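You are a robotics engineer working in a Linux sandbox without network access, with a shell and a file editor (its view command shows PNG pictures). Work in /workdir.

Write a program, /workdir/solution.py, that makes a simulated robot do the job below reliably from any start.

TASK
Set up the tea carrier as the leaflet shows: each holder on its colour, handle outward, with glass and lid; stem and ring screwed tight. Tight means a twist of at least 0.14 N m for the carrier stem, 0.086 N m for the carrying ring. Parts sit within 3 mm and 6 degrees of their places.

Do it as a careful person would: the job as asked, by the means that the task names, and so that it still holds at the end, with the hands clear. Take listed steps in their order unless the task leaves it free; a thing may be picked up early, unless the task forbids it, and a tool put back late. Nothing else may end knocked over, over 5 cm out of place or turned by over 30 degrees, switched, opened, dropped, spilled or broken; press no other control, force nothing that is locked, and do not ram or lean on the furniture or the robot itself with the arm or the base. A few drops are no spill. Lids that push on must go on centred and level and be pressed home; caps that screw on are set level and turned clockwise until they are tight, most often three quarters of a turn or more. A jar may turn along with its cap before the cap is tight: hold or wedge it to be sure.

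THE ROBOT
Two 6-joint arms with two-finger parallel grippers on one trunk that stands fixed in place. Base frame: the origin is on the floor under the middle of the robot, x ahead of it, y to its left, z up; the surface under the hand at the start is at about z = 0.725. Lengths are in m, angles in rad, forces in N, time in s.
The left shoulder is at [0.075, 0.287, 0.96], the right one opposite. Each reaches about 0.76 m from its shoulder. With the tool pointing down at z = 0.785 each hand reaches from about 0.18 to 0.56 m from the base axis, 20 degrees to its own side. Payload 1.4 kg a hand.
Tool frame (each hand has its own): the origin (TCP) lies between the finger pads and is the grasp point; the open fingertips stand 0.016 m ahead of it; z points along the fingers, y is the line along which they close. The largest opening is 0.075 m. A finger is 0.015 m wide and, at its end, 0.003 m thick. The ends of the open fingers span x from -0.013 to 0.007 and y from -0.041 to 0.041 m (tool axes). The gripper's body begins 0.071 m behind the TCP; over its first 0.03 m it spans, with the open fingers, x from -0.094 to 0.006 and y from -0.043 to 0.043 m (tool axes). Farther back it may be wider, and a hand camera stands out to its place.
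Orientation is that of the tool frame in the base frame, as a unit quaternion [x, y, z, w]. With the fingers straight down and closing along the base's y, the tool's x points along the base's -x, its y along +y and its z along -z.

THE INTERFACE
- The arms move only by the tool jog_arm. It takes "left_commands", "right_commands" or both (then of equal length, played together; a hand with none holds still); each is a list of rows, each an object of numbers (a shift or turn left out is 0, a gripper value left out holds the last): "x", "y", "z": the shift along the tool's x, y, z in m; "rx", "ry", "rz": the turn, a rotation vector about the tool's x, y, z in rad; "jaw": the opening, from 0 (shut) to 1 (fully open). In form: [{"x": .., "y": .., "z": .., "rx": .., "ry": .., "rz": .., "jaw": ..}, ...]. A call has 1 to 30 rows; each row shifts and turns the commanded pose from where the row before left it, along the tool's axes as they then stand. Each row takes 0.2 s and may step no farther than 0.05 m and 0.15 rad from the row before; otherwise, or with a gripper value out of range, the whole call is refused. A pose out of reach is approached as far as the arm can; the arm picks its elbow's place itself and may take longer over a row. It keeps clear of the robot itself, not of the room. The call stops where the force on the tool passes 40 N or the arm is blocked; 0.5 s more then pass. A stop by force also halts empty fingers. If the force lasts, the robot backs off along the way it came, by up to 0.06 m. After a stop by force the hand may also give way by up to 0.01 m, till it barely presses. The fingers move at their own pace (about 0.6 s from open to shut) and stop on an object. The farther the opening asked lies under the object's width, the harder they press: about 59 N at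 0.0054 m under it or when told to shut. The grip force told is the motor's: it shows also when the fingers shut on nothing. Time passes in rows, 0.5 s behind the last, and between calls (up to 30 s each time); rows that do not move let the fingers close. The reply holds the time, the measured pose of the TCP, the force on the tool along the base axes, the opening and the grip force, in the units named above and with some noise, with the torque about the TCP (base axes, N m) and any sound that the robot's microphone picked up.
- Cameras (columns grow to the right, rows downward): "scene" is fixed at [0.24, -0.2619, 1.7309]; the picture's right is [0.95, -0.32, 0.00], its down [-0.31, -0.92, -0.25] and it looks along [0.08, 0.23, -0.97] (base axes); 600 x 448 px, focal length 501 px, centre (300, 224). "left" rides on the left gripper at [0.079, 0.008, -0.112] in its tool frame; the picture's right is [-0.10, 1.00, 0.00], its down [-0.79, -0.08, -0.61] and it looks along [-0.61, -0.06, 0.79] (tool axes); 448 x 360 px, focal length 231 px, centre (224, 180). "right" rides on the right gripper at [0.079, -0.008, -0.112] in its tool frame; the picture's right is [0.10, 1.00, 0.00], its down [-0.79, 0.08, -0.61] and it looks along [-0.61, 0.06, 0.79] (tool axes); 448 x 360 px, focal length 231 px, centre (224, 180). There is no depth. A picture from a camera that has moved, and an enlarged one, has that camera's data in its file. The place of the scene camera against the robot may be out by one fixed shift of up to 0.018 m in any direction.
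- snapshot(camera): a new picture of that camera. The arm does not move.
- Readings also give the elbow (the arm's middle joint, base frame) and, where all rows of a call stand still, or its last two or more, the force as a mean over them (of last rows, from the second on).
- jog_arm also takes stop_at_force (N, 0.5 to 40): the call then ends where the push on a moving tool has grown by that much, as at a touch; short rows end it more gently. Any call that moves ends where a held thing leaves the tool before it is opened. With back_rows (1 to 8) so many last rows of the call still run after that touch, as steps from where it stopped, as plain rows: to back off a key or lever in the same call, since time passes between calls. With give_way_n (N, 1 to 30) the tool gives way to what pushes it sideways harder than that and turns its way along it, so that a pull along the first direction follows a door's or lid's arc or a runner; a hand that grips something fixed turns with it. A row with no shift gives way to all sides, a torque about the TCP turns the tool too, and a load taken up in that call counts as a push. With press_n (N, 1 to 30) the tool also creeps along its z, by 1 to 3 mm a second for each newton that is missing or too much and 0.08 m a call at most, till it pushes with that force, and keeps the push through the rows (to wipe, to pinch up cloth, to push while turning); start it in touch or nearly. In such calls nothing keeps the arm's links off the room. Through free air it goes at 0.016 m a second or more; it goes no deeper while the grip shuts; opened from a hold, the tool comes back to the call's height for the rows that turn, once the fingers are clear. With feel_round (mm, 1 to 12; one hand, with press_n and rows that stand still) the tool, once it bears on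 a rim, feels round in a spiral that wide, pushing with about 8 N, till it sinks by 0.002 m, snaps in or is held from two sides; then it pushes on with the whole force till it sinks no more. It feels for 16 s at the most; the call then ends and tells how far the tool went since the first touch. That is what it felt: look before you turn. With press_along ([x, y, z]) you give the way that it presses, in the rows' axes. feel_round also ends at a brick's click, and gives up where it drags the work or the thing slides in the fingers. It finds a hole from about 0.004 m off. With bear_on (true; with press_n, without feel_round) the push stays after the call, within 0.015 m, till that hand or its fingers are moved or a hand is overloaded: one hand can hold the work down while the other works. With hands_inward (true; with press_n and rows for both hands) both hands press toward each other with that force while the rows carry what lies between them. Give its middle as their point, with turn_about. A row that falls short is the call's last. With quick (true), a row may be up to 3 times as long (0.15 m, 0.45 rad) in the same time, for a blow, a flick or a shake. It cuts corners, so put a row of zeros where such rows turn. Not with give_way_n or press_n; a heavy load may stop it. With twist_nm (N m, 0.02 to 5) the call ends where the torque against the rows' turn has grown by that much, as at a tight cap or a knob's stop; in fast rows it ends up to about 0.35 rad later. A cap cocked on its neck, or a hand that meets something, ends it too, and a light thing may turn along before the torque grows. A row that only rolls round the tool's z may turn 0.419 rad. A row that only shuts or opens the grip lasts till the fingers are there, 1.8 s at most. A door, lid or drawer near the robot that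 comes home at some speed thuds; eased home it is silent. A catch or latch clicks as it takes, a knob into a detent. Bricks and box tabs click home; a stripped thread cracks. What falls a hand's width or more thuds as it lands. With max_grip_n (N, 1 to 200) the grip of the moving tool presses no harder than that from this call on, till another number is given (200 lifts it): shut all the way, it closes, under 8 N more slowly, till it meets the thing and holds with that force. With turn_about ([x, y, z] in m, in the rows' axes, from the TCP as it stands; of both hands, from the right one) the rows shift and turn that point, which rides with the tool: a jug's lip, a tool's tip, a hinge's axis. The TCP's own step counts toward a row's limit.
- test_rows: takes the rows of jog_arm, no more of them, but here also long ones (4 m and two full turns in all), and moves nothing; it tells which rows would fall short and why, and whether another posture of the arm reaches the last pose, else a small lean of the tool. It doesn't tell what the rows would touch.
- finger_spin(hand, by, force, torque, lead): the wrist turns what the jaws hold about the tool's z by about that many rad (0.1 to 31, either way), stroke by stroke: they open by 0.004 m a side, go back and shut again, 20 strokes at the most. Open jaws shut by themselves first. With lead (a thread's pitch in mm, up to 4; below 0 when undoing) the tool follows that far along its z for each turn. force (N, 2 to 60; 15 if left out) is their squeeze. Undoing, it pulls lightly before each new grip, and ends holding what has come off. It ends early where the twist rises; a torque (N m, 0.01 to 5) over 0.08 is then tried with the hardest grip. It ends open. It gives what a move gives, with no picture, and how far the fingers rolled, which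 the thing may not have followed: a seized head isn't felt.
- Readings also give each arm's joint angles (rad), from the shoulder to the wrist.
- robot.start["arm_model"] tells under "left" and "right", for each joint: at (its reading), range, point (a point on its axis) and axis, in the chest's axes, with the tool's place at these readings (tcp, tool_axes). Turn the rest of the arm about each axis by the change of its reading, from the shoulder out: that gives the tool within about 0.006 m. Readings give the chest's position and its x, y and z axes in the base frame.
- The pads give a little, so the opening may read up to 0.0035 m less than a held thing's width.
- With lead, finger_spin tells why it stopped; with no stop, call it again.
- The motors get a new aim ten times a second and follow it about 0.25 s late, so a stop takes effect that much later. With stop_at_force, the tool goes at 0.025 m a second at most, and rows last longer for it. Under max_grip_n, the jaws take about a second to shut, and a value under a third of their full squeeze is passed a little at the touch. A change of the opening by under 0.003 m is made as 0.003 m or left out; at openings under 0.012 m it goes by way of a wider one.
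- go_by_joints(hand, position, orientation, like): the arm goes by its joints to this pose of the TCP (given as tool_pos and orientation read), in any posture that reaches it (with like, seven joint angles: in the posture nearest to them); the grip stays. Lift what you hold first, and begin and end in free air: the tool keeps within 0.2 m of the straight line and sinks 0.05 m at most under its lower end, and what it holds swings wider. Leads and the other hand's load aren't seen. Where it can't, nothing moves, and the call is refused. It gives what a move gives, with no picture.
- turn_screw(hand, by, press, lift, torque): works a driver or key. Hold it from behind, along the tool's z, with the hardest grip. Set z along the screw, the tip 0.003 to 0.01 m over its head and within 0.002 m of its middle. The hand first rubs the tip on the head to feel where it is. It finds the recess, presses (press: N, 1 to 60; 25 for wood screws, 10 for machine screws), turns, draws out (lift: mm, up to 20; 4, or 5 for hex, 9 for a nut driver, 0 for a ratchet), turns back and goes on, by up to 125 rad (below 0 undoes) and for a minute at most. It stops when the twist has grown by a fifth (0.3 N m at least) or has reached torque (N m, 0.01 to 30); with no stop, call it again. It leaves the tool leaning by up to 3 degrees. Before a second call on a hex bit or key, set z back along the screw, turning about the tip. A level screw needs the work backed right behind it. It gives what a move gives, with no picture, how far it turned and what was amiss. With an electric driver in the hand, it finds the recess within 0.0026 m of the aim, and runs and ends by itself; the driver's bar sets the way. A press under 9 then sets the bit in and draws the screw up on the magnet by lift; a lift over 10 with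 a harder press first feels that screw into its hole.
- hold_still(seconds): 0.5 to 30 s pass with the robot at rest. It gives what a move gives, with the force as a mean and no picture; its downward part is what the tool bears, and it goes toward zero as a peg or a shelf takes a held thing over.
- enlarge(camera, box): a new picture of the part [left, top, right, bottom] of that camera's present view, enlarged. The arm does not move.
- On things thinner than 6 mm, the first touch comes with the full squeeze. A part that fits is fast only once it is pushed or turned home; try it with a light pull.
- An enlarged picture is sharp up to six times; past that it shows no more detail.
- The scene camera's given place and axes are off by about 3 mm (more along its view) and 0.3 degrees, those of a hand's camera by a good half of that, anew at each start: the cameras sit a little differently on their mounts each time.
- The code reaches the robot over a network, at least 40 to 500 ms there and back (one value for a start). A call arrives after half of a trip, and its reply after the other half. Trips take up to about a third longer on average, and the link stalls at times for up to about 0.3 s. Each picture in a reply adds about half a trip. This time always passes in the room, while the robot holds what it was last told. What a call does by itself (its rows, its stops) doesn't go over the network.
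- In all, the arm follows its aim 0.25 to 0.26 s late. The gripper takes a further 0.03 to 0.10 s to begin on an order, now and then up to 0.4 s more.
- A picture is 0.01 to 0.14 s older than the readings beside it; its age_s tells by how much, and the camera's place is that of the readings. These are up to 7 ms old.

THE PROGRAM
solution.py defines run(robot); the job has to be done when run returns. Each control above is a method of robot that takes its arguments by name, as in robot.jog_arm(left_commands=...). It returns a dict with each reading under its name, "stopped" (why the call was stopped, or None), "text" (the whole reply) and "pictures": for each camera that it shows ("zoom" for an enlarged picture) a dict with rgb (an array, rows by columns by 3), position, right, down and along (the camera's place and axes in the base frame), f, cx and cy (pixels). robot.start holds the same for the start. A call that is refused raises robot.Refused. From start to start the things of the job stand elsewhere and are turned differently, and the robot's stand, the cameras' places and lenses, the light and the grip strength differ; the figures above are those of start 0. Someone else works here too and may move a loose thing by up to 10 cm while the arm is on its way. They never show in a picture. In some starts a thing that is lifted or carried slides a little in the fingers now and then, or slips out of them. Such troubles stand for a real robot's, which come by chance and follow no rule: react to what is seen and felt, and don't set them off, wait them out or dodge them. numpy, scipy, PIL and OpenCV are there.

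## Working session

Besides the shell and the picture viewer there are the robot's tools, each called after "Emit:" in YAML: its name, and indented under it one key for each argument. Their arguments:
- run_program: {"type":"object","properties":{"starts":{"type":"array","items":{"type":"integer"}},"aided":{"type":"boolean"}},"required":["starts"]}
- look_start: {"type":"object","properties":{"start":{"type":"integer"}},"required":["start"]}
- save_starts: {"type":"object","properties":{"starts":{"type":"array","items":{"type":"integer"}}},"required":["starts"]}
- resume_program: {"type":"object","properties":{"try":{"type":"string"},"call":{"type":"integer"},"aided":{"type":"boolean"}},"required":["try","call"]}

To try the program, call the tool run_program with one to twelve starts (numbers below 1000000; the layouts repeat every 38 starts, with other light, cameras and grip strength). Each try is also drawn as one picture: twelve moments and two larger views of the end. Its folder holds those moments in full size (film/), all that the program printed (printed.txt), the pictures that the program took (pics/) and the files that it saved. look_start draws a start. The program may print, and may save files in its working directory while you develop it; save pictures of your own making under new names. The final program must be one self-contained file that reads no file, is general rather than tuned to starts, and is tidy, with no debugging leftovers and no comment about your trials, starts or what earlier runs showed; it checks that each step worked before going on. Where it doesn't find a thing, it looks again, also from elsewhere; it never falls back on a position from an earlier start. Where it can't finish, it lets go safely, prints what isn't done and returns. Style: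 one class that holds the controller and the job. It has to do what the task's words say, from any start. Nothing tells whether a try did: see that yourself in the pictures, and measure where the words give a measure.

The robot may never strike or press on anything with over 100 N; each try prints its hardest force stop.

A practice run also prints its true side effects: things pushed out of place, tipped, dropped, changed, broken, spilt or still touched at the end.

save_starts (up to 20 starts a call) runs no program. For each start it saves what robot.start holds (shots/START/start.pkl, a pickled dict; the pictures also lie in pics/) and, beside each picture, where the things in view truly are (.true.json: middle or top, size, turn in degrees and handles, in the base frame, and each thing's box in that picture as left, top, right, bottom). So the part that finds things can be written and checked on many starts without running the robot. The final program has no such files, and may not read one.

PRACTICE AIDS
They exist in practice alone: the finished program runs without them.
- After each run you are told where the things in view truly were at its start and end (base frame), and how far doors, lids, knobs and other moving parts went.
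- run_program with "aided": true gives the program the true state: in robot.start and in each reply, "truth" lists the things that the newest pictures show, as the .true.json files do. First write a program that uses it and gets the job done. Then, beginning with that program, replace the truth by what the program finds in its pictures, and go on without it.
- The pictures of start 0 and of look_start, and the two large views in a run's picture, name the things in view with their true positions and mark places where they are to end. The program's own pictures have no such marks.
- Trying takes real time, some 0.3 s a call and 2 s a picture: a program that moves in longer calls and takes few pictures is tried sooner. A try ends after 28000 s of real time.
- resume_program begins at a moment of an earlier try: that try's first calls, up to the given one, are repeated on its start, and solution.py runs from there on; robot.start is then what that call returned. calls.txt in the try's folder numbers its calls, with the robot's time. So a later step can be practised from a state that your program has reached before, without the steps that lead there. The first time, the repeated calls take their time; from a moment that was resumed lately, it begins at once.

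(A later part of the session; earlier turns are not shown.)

View /workdir/dev/m.png

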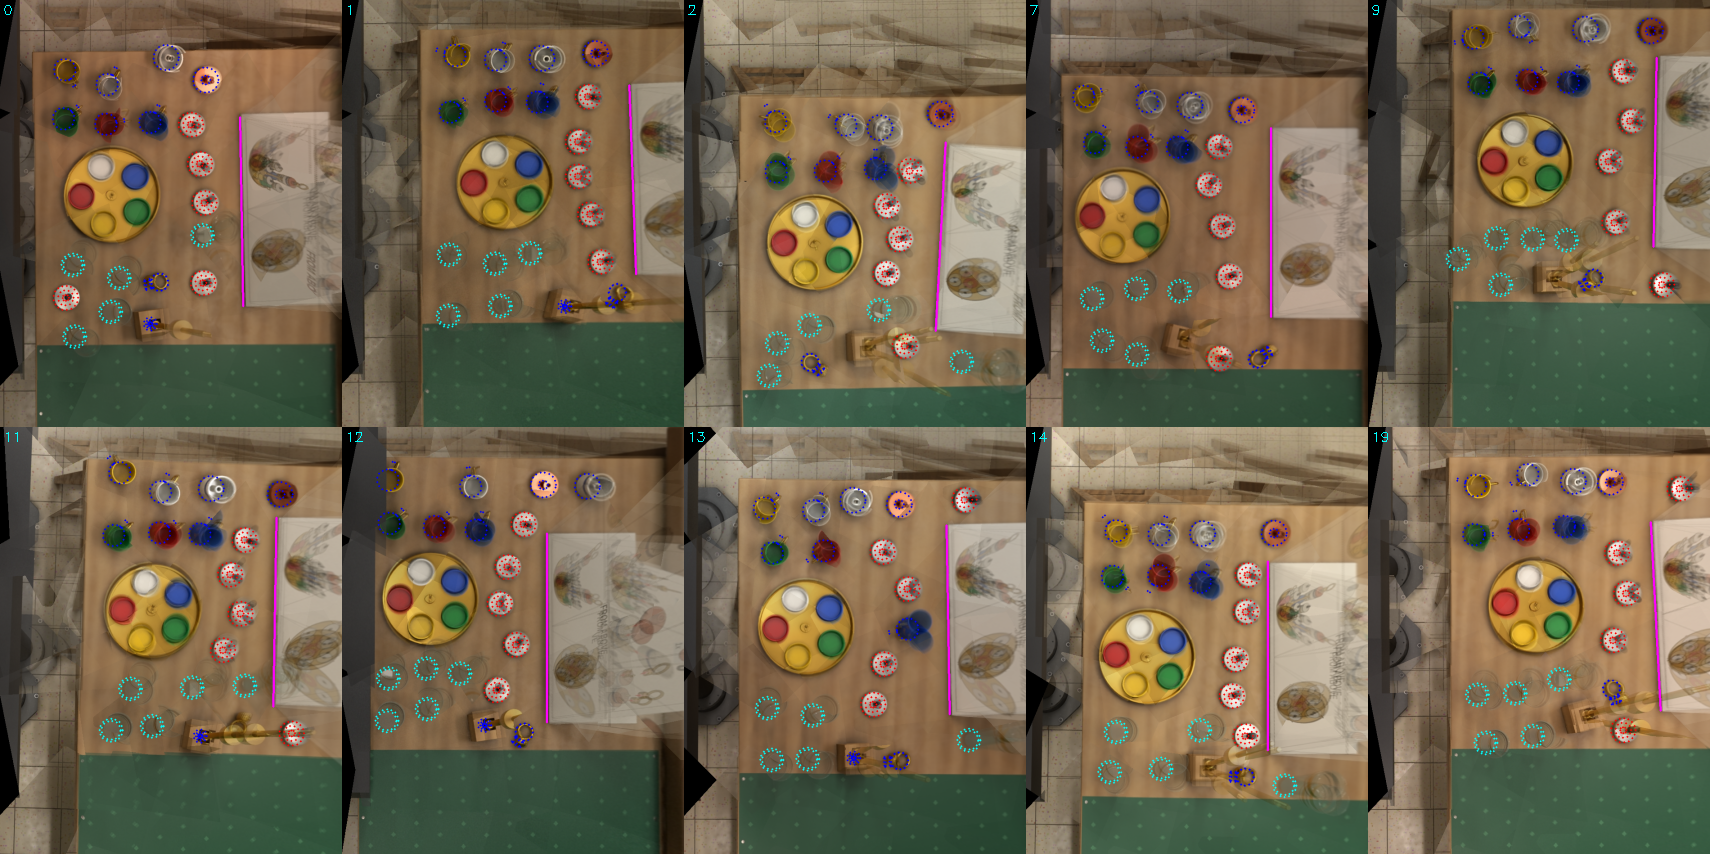

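```bash
cd /workdir; ls; wc -l src/*.py dev/*.py; cat src/a_geometry.py src/b_shapes.py
```

```text
__pycache__
dev
pics
runs
shots
solution.py
src
start0
tea.py
  136 src/a_geometry.py
  103 src/b_shapes.py
  150 src/c_pictures.py
   66 src/d_room.py
  214 src/e_filter.py
  147 src/f_moving.py
   85 src/g_survey.py
    3 src/z_end.py
    2 dev/build.py
   50 dev/cal0.py
   15 dev/cal1.py
   42 dev/cal2.py
   27 dev/cal3.py
   55 dev/cal4.py
   16 dev/det1.py
   10 dev/det2.py
   22 dev/det3.py
   24 dev/det4.py
   36 dev/ekf1.py
  148 dev/geo.py
   73 dev/lib.py
   13 dev/mont.py
   14 dev/mv.py
   15 dev/shapes.py
   33 dev/sv.py
   11 dev/t1.py
   23 dev/t2.py
   21 dev/t3.py
   17 dev/t4.py
   15 dev/t5.py
   68 dev/tune.py
   36 dev/vis0.py
   57 dev/wrap.py
 1747 total
"""Sets up the tea carrier as its leaflet shows, with the hand cameras as the only eyes.

One Kalman filter estimates the errors of both arms together with the pose of every part. Each
picture corrects it by matching the parts' outlines. Poses are 4 x 4 matrices, lengths are in m.
"""
from itertools import product
from types import SimpleNamespace as Item

import cv2
import numpy as np
from numpy.linalg import inv, norm
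from scipy.linalg import block_diag
from scipy.ndimage import gaussian_filter1d
from scipy.spatial.transform import Rotation

TABLE = 0.725
UP = np.array([0.0, 0.0, 1.0])
MM, DEGREE = 0.001, np.pi / 180


# ---------------------------------------------------------------- poses

def unit(vector):
    return vector / np.maximum(norm(vector, axis=-1, keepdims=True), 1e-12)


def wrap(angle):
    return (angle + np.pi) % (2 * np.pi) - np.pi


def heading(angle):
    return np.stack([np.cos(angle), np.sin(angle), 0 * angle], -1)


def bearing(vector):
    return np.arctan2(vector[..., 1], vector[..., 0])


def shift(position):
    position = np.asarray(position, float)
    pose = np.zeros(position.shape[:-1] + (4, 4)) + np.eye(4)
    pose[..., :3, 3] = position
    return pose


def spin(axis, angle):
    """Turn about the x, y or z axis (0, 1, 2)."""
    pose = np.zeros(np.shape(angle) + (4, 4)) + np.eye(4)
    i, j = (axis + 1) % 3, (axis + 2) % 3
    pose[..., i, i] = pose[..., j, j] = np.cos(angle)
    pose[..., j, i], pose[..., i, j] = np.sin(angle), -np.sin(angle)
    return pose


def nudged(pose, change):
    """The pose shifted by change[:3] and turned about its own origin by change[3:]."""
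    pose = pose.copy()
    pose[:3, 3] += change[:3]
    pose[:3, :3] = cv2.Rodrigues(np.array(change[3:], float))[0] @ pose[:3, :3]
    return pose


def change_between(start, end):
    return np.r_[end[:3, 3] - start[:3, 3], Rotation.from_matrix(end[:3, :3] @ start[:3, :3].T).as_rotvec()]


def aligned(axis):
    """The least turn that takes z to the axis."""
    side = np.cross(UP, axis)
    return nudged(np.eye(4), np.r_[0, 0, 0, unit(side) * np.arctan2(norm(side), axis[2])])


def moved(pose, points):
    return points @ np.swapaxes(pose[..., :3, :3], -1, -2) + (pose[..., None, :3, 3] if pose.ndim > 2 else pose[:3, 3])


def pointing(yaw, tilt):
    """Tool with its fingers down, tilted toward the heading yaw. The pads stay upright."""
    return spin(2, yaw) @ spin(1, np.pi - tilt)


# ---------------------------------------------------------------- arm

SHOULDERS = {"left": (0.06, 0.3, 0.96), "right": (0.06, -0.3, 0.96)}
JOINT_AXES = [2, 1, 1, 1, 0, 2]
JOINT_OFFSETS = shift([(0, 0, 0), (0.02, 0, 0), (0, 0, 0.264), (0.245, 0, 0.06), (0, 0, -0.074), (0, 0, 0)])
WRIST_TO_TOOL = shift((-0.044, 0, -0.1663)) @ pointing(0, 0)
JOINT_LOW = np.array([-2.0, -1.536, -1.2, -3.106, -1.536, -2.059])
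JOINT_HIGH = np.array([2.0, 2.059, 1.483, -0.035, 1.536, 2.059])
LINK_WEIGHTS = np.array([0.0, 14.0, 10.0, 4.5, 4.0, 7.0])


def links(joints):
    """Poses of the six links and the tool, from the shoulder."""
    chain = [np.eye(4)]
    for k, axis in enumerate(JOINT_AXES):
        chain.append(chain[-1] @ JOINT_OFFSETS[k] @ spin(axis, joints[..., k]))
    return np.stack(chain[1:] + [chain[-1] @ WRIST_TO_TOOL], -3)


def joints_for(tool):
    """Joint angles for tool poses. Beyond reach the elbow comes out straight."""
    wrist = tool @ inv(WRIST_TO_TOOL)
    swing = bearing(wrist[..., :3, 3])
    wrist = spin(2, -swing) @ wrist
    pitch = np.arctan2(wrist[..., 0, 2], wrist[..., 2, 2])
    out = wrist[..., 0, 3] - 0.02 + 0.074 * np.sin(pitch)
    up = wrist[..., 2, 3] + 0.074 * np.cos(pitch)
    upper, fore = 0.264, np.hypot(0.245, 0.06)
    bend = np.arccos(np.clip((out ** 2 + up ** 2 - upper ** 2 - fore ** 2) / (2 * upper * fore), -1, 1))
    shoulder = np.arctan2(out, up) - np.arctan2(fore * np.sin(bend), upper + fore * np.cos(bend))
    elbow = bend - np.arctan2(0.245, 0.06)
    return np.stack([swing, shoulder, elbow, pitch - shoulder - elbow, -np.arcsin(np.clip(wrist[..., 1, 2], -1, 1)),
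                     np.arctan2(wrist[..., 1, 0], wrist[..., 1, 1])], -1)


def joint_twists(chain):
    axes = chain[range(6), :3, JOINT_AXES]
    return np.c_[np.cross(chain[:6, :3, 3], axes), axes].T


def gravity_torques(joints):
    chain = links(joints)
    middles = (chain[:6, :3, 3] + chain[1:, :3, 3]) / 2
    loads = np.c_[np.tile(-UP, (6, 1)), np.cross(middles, -UP)] * LINK_WEIGHTS[:, None]
    return np.triu(joint_twists(chain).T @ loads.T).sum(1)


def gripper_hulls(opening):
    """Corners of both fingers and of the gripper's body, in the tool frame."""
    side = MM * np.array([(7, 3, 16), (-13, 3, 16), (7, 20, -60), (-40, 12, -25), (-60, 17, -45), (-94, 12, -60)])
    finger = np.vstack([side * [1, 0, 1], side]) + [0, opening / 2, 0]
    half = max(0.045, opening / 2 + 0.021)
    return [finger, finger * [1, -1, 1], np.array(list(product((-0.094, 0.008), (-half, half), (-0.1, -0.06))))]


# ---------------------------------------------------------------- parts

def lathe(profile, at=(0, 0, 0), axis=UP, lines=(), clear=False):
    """A turned body. The profile is (radius, height) in mm, with the solid on its left."""
    profile = MM * np.array(profile, float)
    step = np.diff(profile, axis=0)
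    return Item(profile=profile, normal=unit(np.c_[step[:, 1], -step[:, 0]]), lines=lines, clear=clear,
                pose=shift(MM * np.array(at)) @ aligned(np.array(axis, float)))


def wire(points, radius):
    points = np.array(points, float)
    return [lathe([(radius, 0), (radius, norm(b - a))], a, unit(b - a)) for a, b in zip(points, points[1:])]


COLOURS = ("red", "yellow", "green", "blue", "white")
SOCKETS = spin(2, np.arange(5) * 0.4 * np.pi) @ shift((0.066, 0, 0))
SOCKET = [(29, 3), (29, 4), (29, 12), (26, 12), (26, 4.3), (0, 4.3)]
LOOP = [(16 + 2.9 * np.cos(a), 2.9 * np.sin(a)) for a in np.linspace(0, 13 * np.pi / 6, 14)]
SHAPES = {
    "tray": [lathe([(0, 0), (102, 0), (103.9, 12), (100.8, 12), (99, 4), (11.9, 4), (11.9, 8.2), (3, 8.2), (3, 16.6),
                    (1.9, 17.6), (0, 17.6)])] + [lathe(SOCKET, at / MM, lines=(1,)) for at in SOCKETS[:, :3, 3]],
    "holder": [lathe([(0, 0), (22.3, 0), (24, 1.7), (24, 36), (22.2, 36), (22.2, 2), (0, 2)])]
    + wire([(24, 0, 32), (37, 0, 32), (40, 0, 28.5), (39.5, 0, 19.5), (24, 0, 11.3)], 2),
    "glass": [lathe([(0, 0), (19.3, 0), (20.7, 40), (23.1, 58.3), (23.3, 59.9), (23.9, 64.1), (24.5, 69), (25.3, 78),
                     (23.3, 78), (17.5, 6), (0, 6)], lines=(3, 4, 5, 6), clear=True)],
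    "lid": [lathe([(0, 0), (18, 0), (19, 6.2), (27, 6.2), (27, 8.2), (17, 11.2), (6.9, 13.5), (6.9, 25.5), (5.4, 27),
                   (0, 27)])],
    "bowl": [lathe([(0, 0), (24, 0), (28, 4), (28, 20.1), (28, 25), (28, 30), (24.9, 30), (24.9, 4), (7.5, 4),
                    (7.5, 23.1), (4.4, 23.1), (4.4, 0)], lines=(3, 4))],
    "cover": [lathe([(0, 0), (23, 0), (24, 4.8), (28, 4.8), (28, 8), (9.8, 8), (9.8, 19.9), (4.3, 19.9), (4.3, 0)])],
    "stem": [lathe([(0, 0), (9.8, 0), (9.8, 27), (6.8, 30.5), (5.5, 30.5), (5.5, 104), (14.4, 104), (14.4, 117),
                    (4, 117), (4, 158.6), (3, 160), (3, 172), (2, 173), (0, 173)])],
    "ring": [lathe([(3.2, 8), (3.2, 1), (4.2, 0), (11.2, 0), (11.2, 12), (7, 17), (0, 17)]),
             lathe(LOOP, (0, 0, 33), (0, 1, 0))],
}

PAINTS = {"red": ((0, 0.62), (0, 9)), "yellow": ((0.75, 0.97), (0, 0.76)), "green": ((1.15, 99), (0, 0.9)),
          "blue": ((0.9, 99), (1.2, 9)), "white": ((0.94, 1.08), (0.92, 1.08)), "copper": ((0.55, 0.83), (0.6, 0.92)),
          "clear": ((0.92, 1.7), (0.8, 1.05))}
# How a part shows from above: its circles (radius, height; mm) and where it has which paint.
LOOKS = {
    "bowl": Item(circles=[(28, 30), (24.9, 30), (7.5, 23), (4.4, 23)], coat=(26, 30, "white")),
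    "holder": Item(circles=[(24, 36), (22.2, 36)], coat=(14, 36, None)),
    "cover": Item(circles=[(28, 8), (9.8, 20), (4.3, 20)], coat=(19, 8, "copper")),
    "lid": Item(circles=[(27, 8), (27, 8), (6.9, 23)], coat=(19, 8, "white")),
    "stem": Item(circles=[(14.4, 120), (14.4, 108)], coat=(10, 120, "yellow")),
    "glass": Item(circles=[(25.3, 78), (23.3, 78), (24.2, 66), (18.5, 0)], coat=(10, 0, "clear")),
    "ring": Item(circles=[(18.9, 8), (13.1, 8)], coat=(16, 8, "yellow")),
}
# A part as it waits on the table, from the middle of its circles. The handle or the nut lies toward x.
RESTING = {"stem": shift((0, 0, 3.5 * MM)), "ring": shift((0, 0, 7 * MM)) @ spin(1, -100 * DEGREE) @ spin(2, np.pi / 2) @ shift((0, 0, -0.033))}


def outline(body, eye, spacing):
    """Points and tangents of a turned body's corners and contours, seen from eye."""
    eye = moved(inv(body.pose), eye)
    reach, toward = norm(eye[:2]), bearing(eye)
    profile, normal = body.profile, body.normal
    points, tangents = [np.zeros((0, 3))], [np.zeros((0, 3))]
    for i, (r, z) in enumerate(profile[1:-1]):
        angle = np.linspace(0, 2 * np.pi, int(np.clip(2 * np.pi * r / spacing, 12, 120)), endpoint=False)
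        facing = np.outer(reach * np.cos(angle - toward) - r, normal[i:i + 2, 0]) + normal[i:i + 2, 1] * (eye[2] - z) > 0
        marked = normal[i] @ normal[i + 1] < 0.6 or i + 1 in body.lines
        angle = angle[(facing[:, 0] != facing[:, 1]) | (marked & facing[:, 0])]
        points.append(r * heading(angle) + z * UP)
        tangents.append(heading(angle + np.pi / 2))
    for start, end, (out, up) in zip(profile, profile[1:], normal):
        cosine = (start[0] - up * (eye[2] - start[1]) / max(out, 0.3)) / max(reach, 1e-6)
        if out > 0.3 and norm(end - start) > 2.5 * MM and abs(cosine) < 1:
            count = int(np.ceil(norm(end - start) / spacing))
            r, z = (start + np.outer((np.arange(count) + 0.5) / count, end - start)).T
            for angle in (toward + np.arccos(cosine), toward - np.arccos(cosine)):
                points.append(np.outer(r, heading(angle)) + np.outer(z, UP))
                tangents.append(np.tile(out * UP - up * heading(angle), (count, 1)))
    return moved(body.pose, np.vstack(points)), np.vstack(tangents) @ body.pose[:3, :3].T


def hidden_by(body, points, eye):
    """Which of the points the turned body hides from eye."""
    start = moved(inv(body.pose), points)[:, None]
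    way = unit(moved(inv(body.pose), eye) - start)
    (r0, z0), (dr, dz) = body.profile[:-1].T, np.diff(body.profile, axis=0).T
    rise = np.where(abs(way[..., 2]) < 1e-4, 1e-4, way[..., 2])
    first, onward = (z0 - start[..., 2]) / rise, np.where(abs(dz) < 1e-7, 1e-7, dz) / rise
    base, drift = start[..., :2] + first[..., None] * way[..., :2], onward[..., None] * way[..., :2]
    a, b, c = (drift ** 2).sum(-1) - dr ** 2, (base * drift).sum(-1) - r0 * dr, (base ** 2).sum(-1) - r0 ** 2
    square = b * b - a * c
    share = (np.multiply.outer([-1, 1], np.sqrt(np.maximum(square, 0))) - b) / np.where(a == 0, 1e-18, a)
    return ((square > 0) & (share >= 0) & (share <= 1) & (first + share * onward > 0.6 * MM)).any((0, 2))


def may_hide(body, points, eye):
    """Whether the body comes near the line from any of the points to eye."""
    low, high = body.profile.min(0), body.profile.max(0)
    middle = moved(body.pose, UP * (low[1] + high[1]) / 2) - eye
    return norm(np.cross(unit(points - eye), middle), axis=1).min() < np.hypot(high[0], (high[1] - low[1]) / 2)


LEAST_SUPPORT = {kind: 0.2 for kind in SHAPES}
LEAST_MERIT = {kind: 0.3 for kind in SHAPES}
```

```bash
cd /workdir; cat src/c_pictures.py src/d_room.py
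```

```text
# ---------------------------------------------------------------- pictures

def camera_pose(picture):
    pose = shift(picture["position"])
    pose[:3, :3] = Rotation.from_matrix(np.c_[picture["right"], picture["down"], picture["along"]]).as_matrix()
    return pose


def project(view, points):
    local = moved(inv(view.pose), points)
    return local[..., :2] / np.maximum(local[..., 2:], 0.01) * view.f + view.centre


def sample(image, pixels):
    pixels = np.clip(pixels, -1e4, 1e4).astype(np.float32)
    values = cv2.remap(image, np.atleast_2d(pixels[..., 0]), np.atleast_2d(pixels[..., 1]), cv2.INTER_LINEAR)
    return values.reshape(pixels.shape[:-1] + image.shape[2:])


def edge_directions(tone, faint):
    """Doubled direction of the edges as two channels, of length 1 where they are well over faint."""
    dx, dy = (cv2.Scharr(tone, -1, 1 - k, k, scale=1 / 32) for k in (0, 1))
    xx, yy, xy = (np.einsum("ijk,ijk->ij", a, b) for a, b in ((dx, dx), (dy, dy), (dx, dy)))
    return np.dstack([xx - yy, 2 * xy]) / (xx + yy + faint ** 2)[..., None]


def doubled(normals):
    return np.stack([normals[..., 0] ** 2 - normals[..., 1] ** 2, 2 * normals[..., 0] * normals[..., 1]], -1)


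def best_offset(view, pixels, normals, spread):
    """The shift in the picture that lays an outline on edges best, and how well it does."""
    reach = int(np.clip(3 * spread, 2, 60))
    low, high = np.round(pixels.min(0)).astype(int), np.round(pixels.max(0)).astype(int)
    stencil = np.zeros((*(high - low + 1)[::-1], 2), np.float32)
    np.add.at(stencil, tuple((np.round(pixels).astype(int) - low).T[::-1]), doubled(normals) / len(pixels))
    field = np.pad(view.edges, ((reach, reach), (reach, reach), (0, 0)))
    score = cv2.matchTemplate(field[low[1]:high[1] + 2 * reach + 1, low[0]:high[0] + 2 * reach + 1], stencil, cv2.TM_CCORR)
    offsets = np.dstack(np.meshgrid(*[np.arange(-reach, reach + 1)] * 2))
    best = np.argmax(score - 0.015 * (offsets ** 2).sum(-1) / spread ** 2)
    return offsets.reshape(-1, 2)[best], score.flat[best]


def nearest_edges(view, pixels, normals, spread):
    """Offset along the normals to the likeliest picture edge, and that edge's weight."""
    steps = np.arange(-np.ceil(2 * spread) - 1, np.ceil(2 * spread) + 1.1, 0.5)
    line = pixels[:, None] + steps[:, None] * normals[:, None]
    rows = [sample(view.tone, line + side * normals[:, None, ::-1] * [-1, 1]) for side in (-1.2, 0, 1.2)]
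    mean = sum(rows) / 3
    across = norm(mean[:, 2:] - mean[:, :-2], axis=2)
    before, peak, after, steps = across[:, :-2], across[:, 1:-1], across[:, 2:], steps[2:-2]
    strength = np.maximum(peak - 0.6 * norm(rows[2] - rows[0], axis=2)[:, 2:-2], 0)
    weight = np.where((peak >= before) & (peak > after), strength / (strength + 0.025), 0)
    best = np.arange(len(pixels)), (weight * np.exp(-0.5 * (steps / spread) ** 2)).argmax(1)
    offset = steps + 0.25 * (before - after) / np.minimum(before - 2 * peak + after, -1e-9)
    return np.clip(offset[best], -3 * spread, 3 * spread), weight[best]


def level_grid(low, high, cell, height):
    x, y = np.meshgrid(np.arange(low[0], high[0], cell), np.arange(low[1], high[1], cell))
    return np.dstack([x, y, np.full(x.shape, TABLE + height)])


def tray_by_colour(view):
    """The tray's rough pose, from the triangle of its red, green and blue sockets."""
    cell = 3 * MM
    grid = level_grid((0.05, -0.5), (0.75, 0.5), cell, 8 * MM)
    pixels = project(view, grid)
    tone = sample(view.tone, pixels) * sample(view.free, pixels)[..., None]
    purity = (tone - np.maximum(np.roll(tone, 1, 2), np.roll(tone, 2, 2))) / (tone + 0.1)
    purity = cv2.blur(np.clip(purity / np.float32([0.35, 0.22, 0.25]), 0, 1), (15, 15))
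    best = Item(score=0.45, pose=None)
    for yaw in np.arange(0, 360, 3) * DEGREE:
        steps = np.round((spin(2, yaw) @ SOCKETS[[0, 2, 3]])[:, 1::-1, 3] / cell).astype(int)
        seen = np.array([np.roll(purity[..., k], -step, (0, 1)) for k, step in enumerate(steps)])
        score = (seen.min(0) + seen.mean(0)) / 2 * (seen.min(0) > 0.4)
        if score.max() > best.score:
            best = Item(score=score.max(), pose=shift(grid.reshape(-1, 3)[score.argmax()] - 8 * MM * UP) @ spin(2, yaw))
    return best.pose


def from_above(views, low, high, height):
    """Mean tone and edge directions of the views, laid on a level plane in cells of 1 mm."""
    size = np.ceil((np.array(high) - low) / MM).astype(int)
    total = np.zeros((size[1], size[0], 6), np.float32)
    coarse = level_grid(low, high, 0.01, height)
    for view in views:
        rows, columns = np.nonzero(sample(view.free, project(view, coarse)))
        if len(rows):
            first, last = np.maximum([columns.min() - 1, rows.min() - 1], 0) * 10, np.minimum(np.array([columns.max() + 1, rows.max() + 1]) * 10, size)
            plane = inv(view.pose) @ shift(np.r_[low + first * MM, TABLE + height])
            lens = np.array([[view.f, 0, view.centre[0]], [0, view.f, view.centre[1]], [0, 0, 1]])
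            warp = lens @ (plane[:3, [0, 1, 3]] * [MM, MM, 1])
            tone, free = (cv2.warpPerspective(image, warp, (last - first).tolist(), flags=cv2.INTER_LINEAR | cv2.WARP_INVERSE_MAP)
                          for image in (view.tone, view.free))
            layers = np.dstack([tone, edge_directions(tone, 0.008), np.ones_like(free)])
            total[first[1]:last[1], first[0]:last[0]] += layers * free[..., None]
    return total[..., :3] / (total[..., 5:] + 1e-6), total[..., 3:5] / np.maximum(total[..., 5:], 1)


def circle_kernel(radius):
    offsets = np.dstack(np.meshgrid(*[np.arange(-int(radius) - 2, int(radius) + 3)] * 2))
    band = np.maximum(1 - abs(norm(offsets, axis=2) - radius), 0)
    return band / band.sum(), doubled(unit(offsets))


def circle_score(edges, radius):
    """How well the edges round each cell follow a circle of that radius (in cells)."""
    band, directions = circle_kernel(radius)
    return sum(cv2.filter2D(edges[..., k], -1, band * directions[..., k]) for k in (0, 1))


def painted(tone, paint):
    """How well each cell's colour lies within the paint's ranges of green to red and of blue to green."""
    ratios = (tone[..., 1:] + 0.01) / (tone[..., :2] + 0.01)
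    low, high = np.array(PAINTS[paint], np.float32).T
    return np.clip(1 + np.minimum(ratios - low, high - ratios).min(-1) / 0.05, 0, 1) * (tone.max(-1) > 0.05)


def leaflet_foot(tone, low, tray):
    """Pose of the middle of the leaflet's lower edge: the start of a wide white sheet beyond the tray."""
    white, best = painted(tone, "white"), Item(score=60, pose=None)
    for yaw in np.arange(-30, 31) * DEGREE:
        frame = shift(tray) @ spin(2, yaw)
        grid = moved(frame, level_grid((0.1, -0.5), (0.55, 0.5), 2 * MM, -TABLE))
        strip = sample(white, (grid[..., :2] - low) / MM)
        step = np.roll(cv2.blur(strip, (9, 1)), -6, 1) - np.roll(cv2.blur(strip, (5, 1)), 3, 1)
        score = cv2.blur(step, (1, 211), borderType=cv2.BORDER_CONSTANT) * 211
        if score.max() > best.score:
            best = Item(score=score.max(), pose=shift(grid.reshape(-1, 3)[score.argmax()]) @ spin(2, yaw))
    return best.pose


def peaks(score, count, apart):
    """Columns and rows of the highest peaks."""
    score, found = score.copy(), []
    for _ in range(count):
        found.append(cv2.minMaxLoc(score)[3])
        cv2.circle(score, found[-1], apart, -9, -1)
    return found


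def brass_bearing(tone, cell, radius):
    """The direction in which a brass handle or nut stands off from a cell."""
    angles = np.arange(360) * DEGREE
    spots = cell + np.multiply.outer(radius + np.arange(-4, 5), heading(angles)[:, :2])
    brass = painted(sample(tone, spots), "yellow").mean(0)
    return angles[gaussian_filter1d(brass, 4, mode="wrap").argmax()]


# ---------------------------------------------------------------- room to move

def cylinder(low, high, radius, pose=np.eye(4)):
    return Item(pose=pose @ shift(MM * UP * (low + high) / 2), half=MM * np.array([radius, (high - low) / 2]))


def box(low, high, pose=np.eye(4)):
    return Item(pose=pose @ shift(MM * np.add(low, high) / 2), half=MM * np.subtract(high, low) / 2)


SOLIDS = {
    "tray": [cylinder(0, 12, 104), cylinder(12, 18, 4)],
    "holder": [cylinder(0, 36, 24), box((24, -3, 10), (42, 3, 35))],
    "glass": [cylinder(0, 40, 21), cylinder(40, 78, 25.5)],
    "lid": [cylinder(0, 9, 27), cylinder(9, 12, 17), cylinder(12, 27, 7)],
    "bowl": [cylinder(0, 30, 28)],
    "cover": [cylinder(0, 8, 28), cylinder(8, 20, 10)],
    "stem": [cylinder(0, 30, 10), cylinder(30, 104, 5.5), cylinder(104, 117, 14.4), cylinder(117, 173, 4)],
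    "ring": [cylinder(0, 12, 11.2), cylinder(-3, 3, 19, shift((0, 0, 0.033)) @ spin(0, np.pi / 2))],
    "block": [cylinder(0, 38, 43)],
    "leaflet": [box((0, -215, -150), (305, 215, 2), spin(1, -60 * DEGREE))],
}
STAND = [box((-200, -435, 797), (174, 435, 863))] + [cylinder(-100, 260, 75, shift(at)) for at in SHOULDERS.values()]


def gripper_balls(opening):
    """Balls (x, y, z, radius) that enclose the gripper and its camera, in the tool frame."""
    finger = []
    for z in (16, 11, 5, -2, -10, -19, -29, -39, -50, -60):
        back = np.interp(z, (-60, -45, -25, 16), (-94, -60, -40, -13))
        for x in np.linspace(7, back, int((7 - back) / (14 - z / 2.5)) + 3):
            finger += [(x, opening / MM / 2 + y, z, 0) for y in (0, 3 + (16 - z) * 17 / 76)]
    body = [(x, y, -88, 17) for x, y in product((-80, -56, -32, -8), (-36, -12, 12, 36))]
    wrist = [(-44, 0, -125, 32), (-44, 0, -160, 32), (-44, 0, -200, 38), (-100, 0, -190, 42), (-80, 0, -120, 22)]
    camera = [(79, -12, -112, 15), (79, 12, -112, 15)] + [(x, 0, -112, 8) for x in (0, 15, 30, 45, 60)]
    return MM * np.vstack([finger, np.array(finger) * [1, -1, 1, 1], body, wrist, camera])


def surface_points(solids):
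    points = []
    for solid in solids:
        if len(solid.half) == 3:
            local = np.array(list(product((-1, 1), repeat=3))) * solid.half
        else:
            rim = solid.half[0] * heading(np.arange(0, 6.28, min(0.8, 0.01 / solid.half[0])))
            local = np.vstack([rim + z * UP for z in np.linspace(-1, 1, int(solid.half[1] / 0.01) + 2) * solid.half[1]])
        points.append(moved(solid.pose, local))
    return np.vstack(points)


def distance_to(solids, points, far=0.05):
    """Distance from each point to the nearest solid, negative inside. Points come in rows of near neighbours."""
    least = np.full(points.shape[:-1], far + 0.045)
    low, high = points.min(-2), points.max(-2)
    for solid in solids:
        middle = solid.pose[:3, 3]
        near = norm(np.clip(middle, low, high) - middle, axis=-1) < norm(solid.half) + far + 0.045
        if near.any():
            local = abs((points[near] - middle) @ solid.pose[:3, :3])
            if len(solid.half) == 2:
                local = np.stack([np.hypot(local[..., 0], local[..., 1]), local[..., 2]], -1)
            beyond = local - solid.half
            least[near] = np.minimum(least[near], norm(np.maximum(beyond, 0), axis=-1) + np.minimum(beyond.max(-1), 0))
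    return least
```

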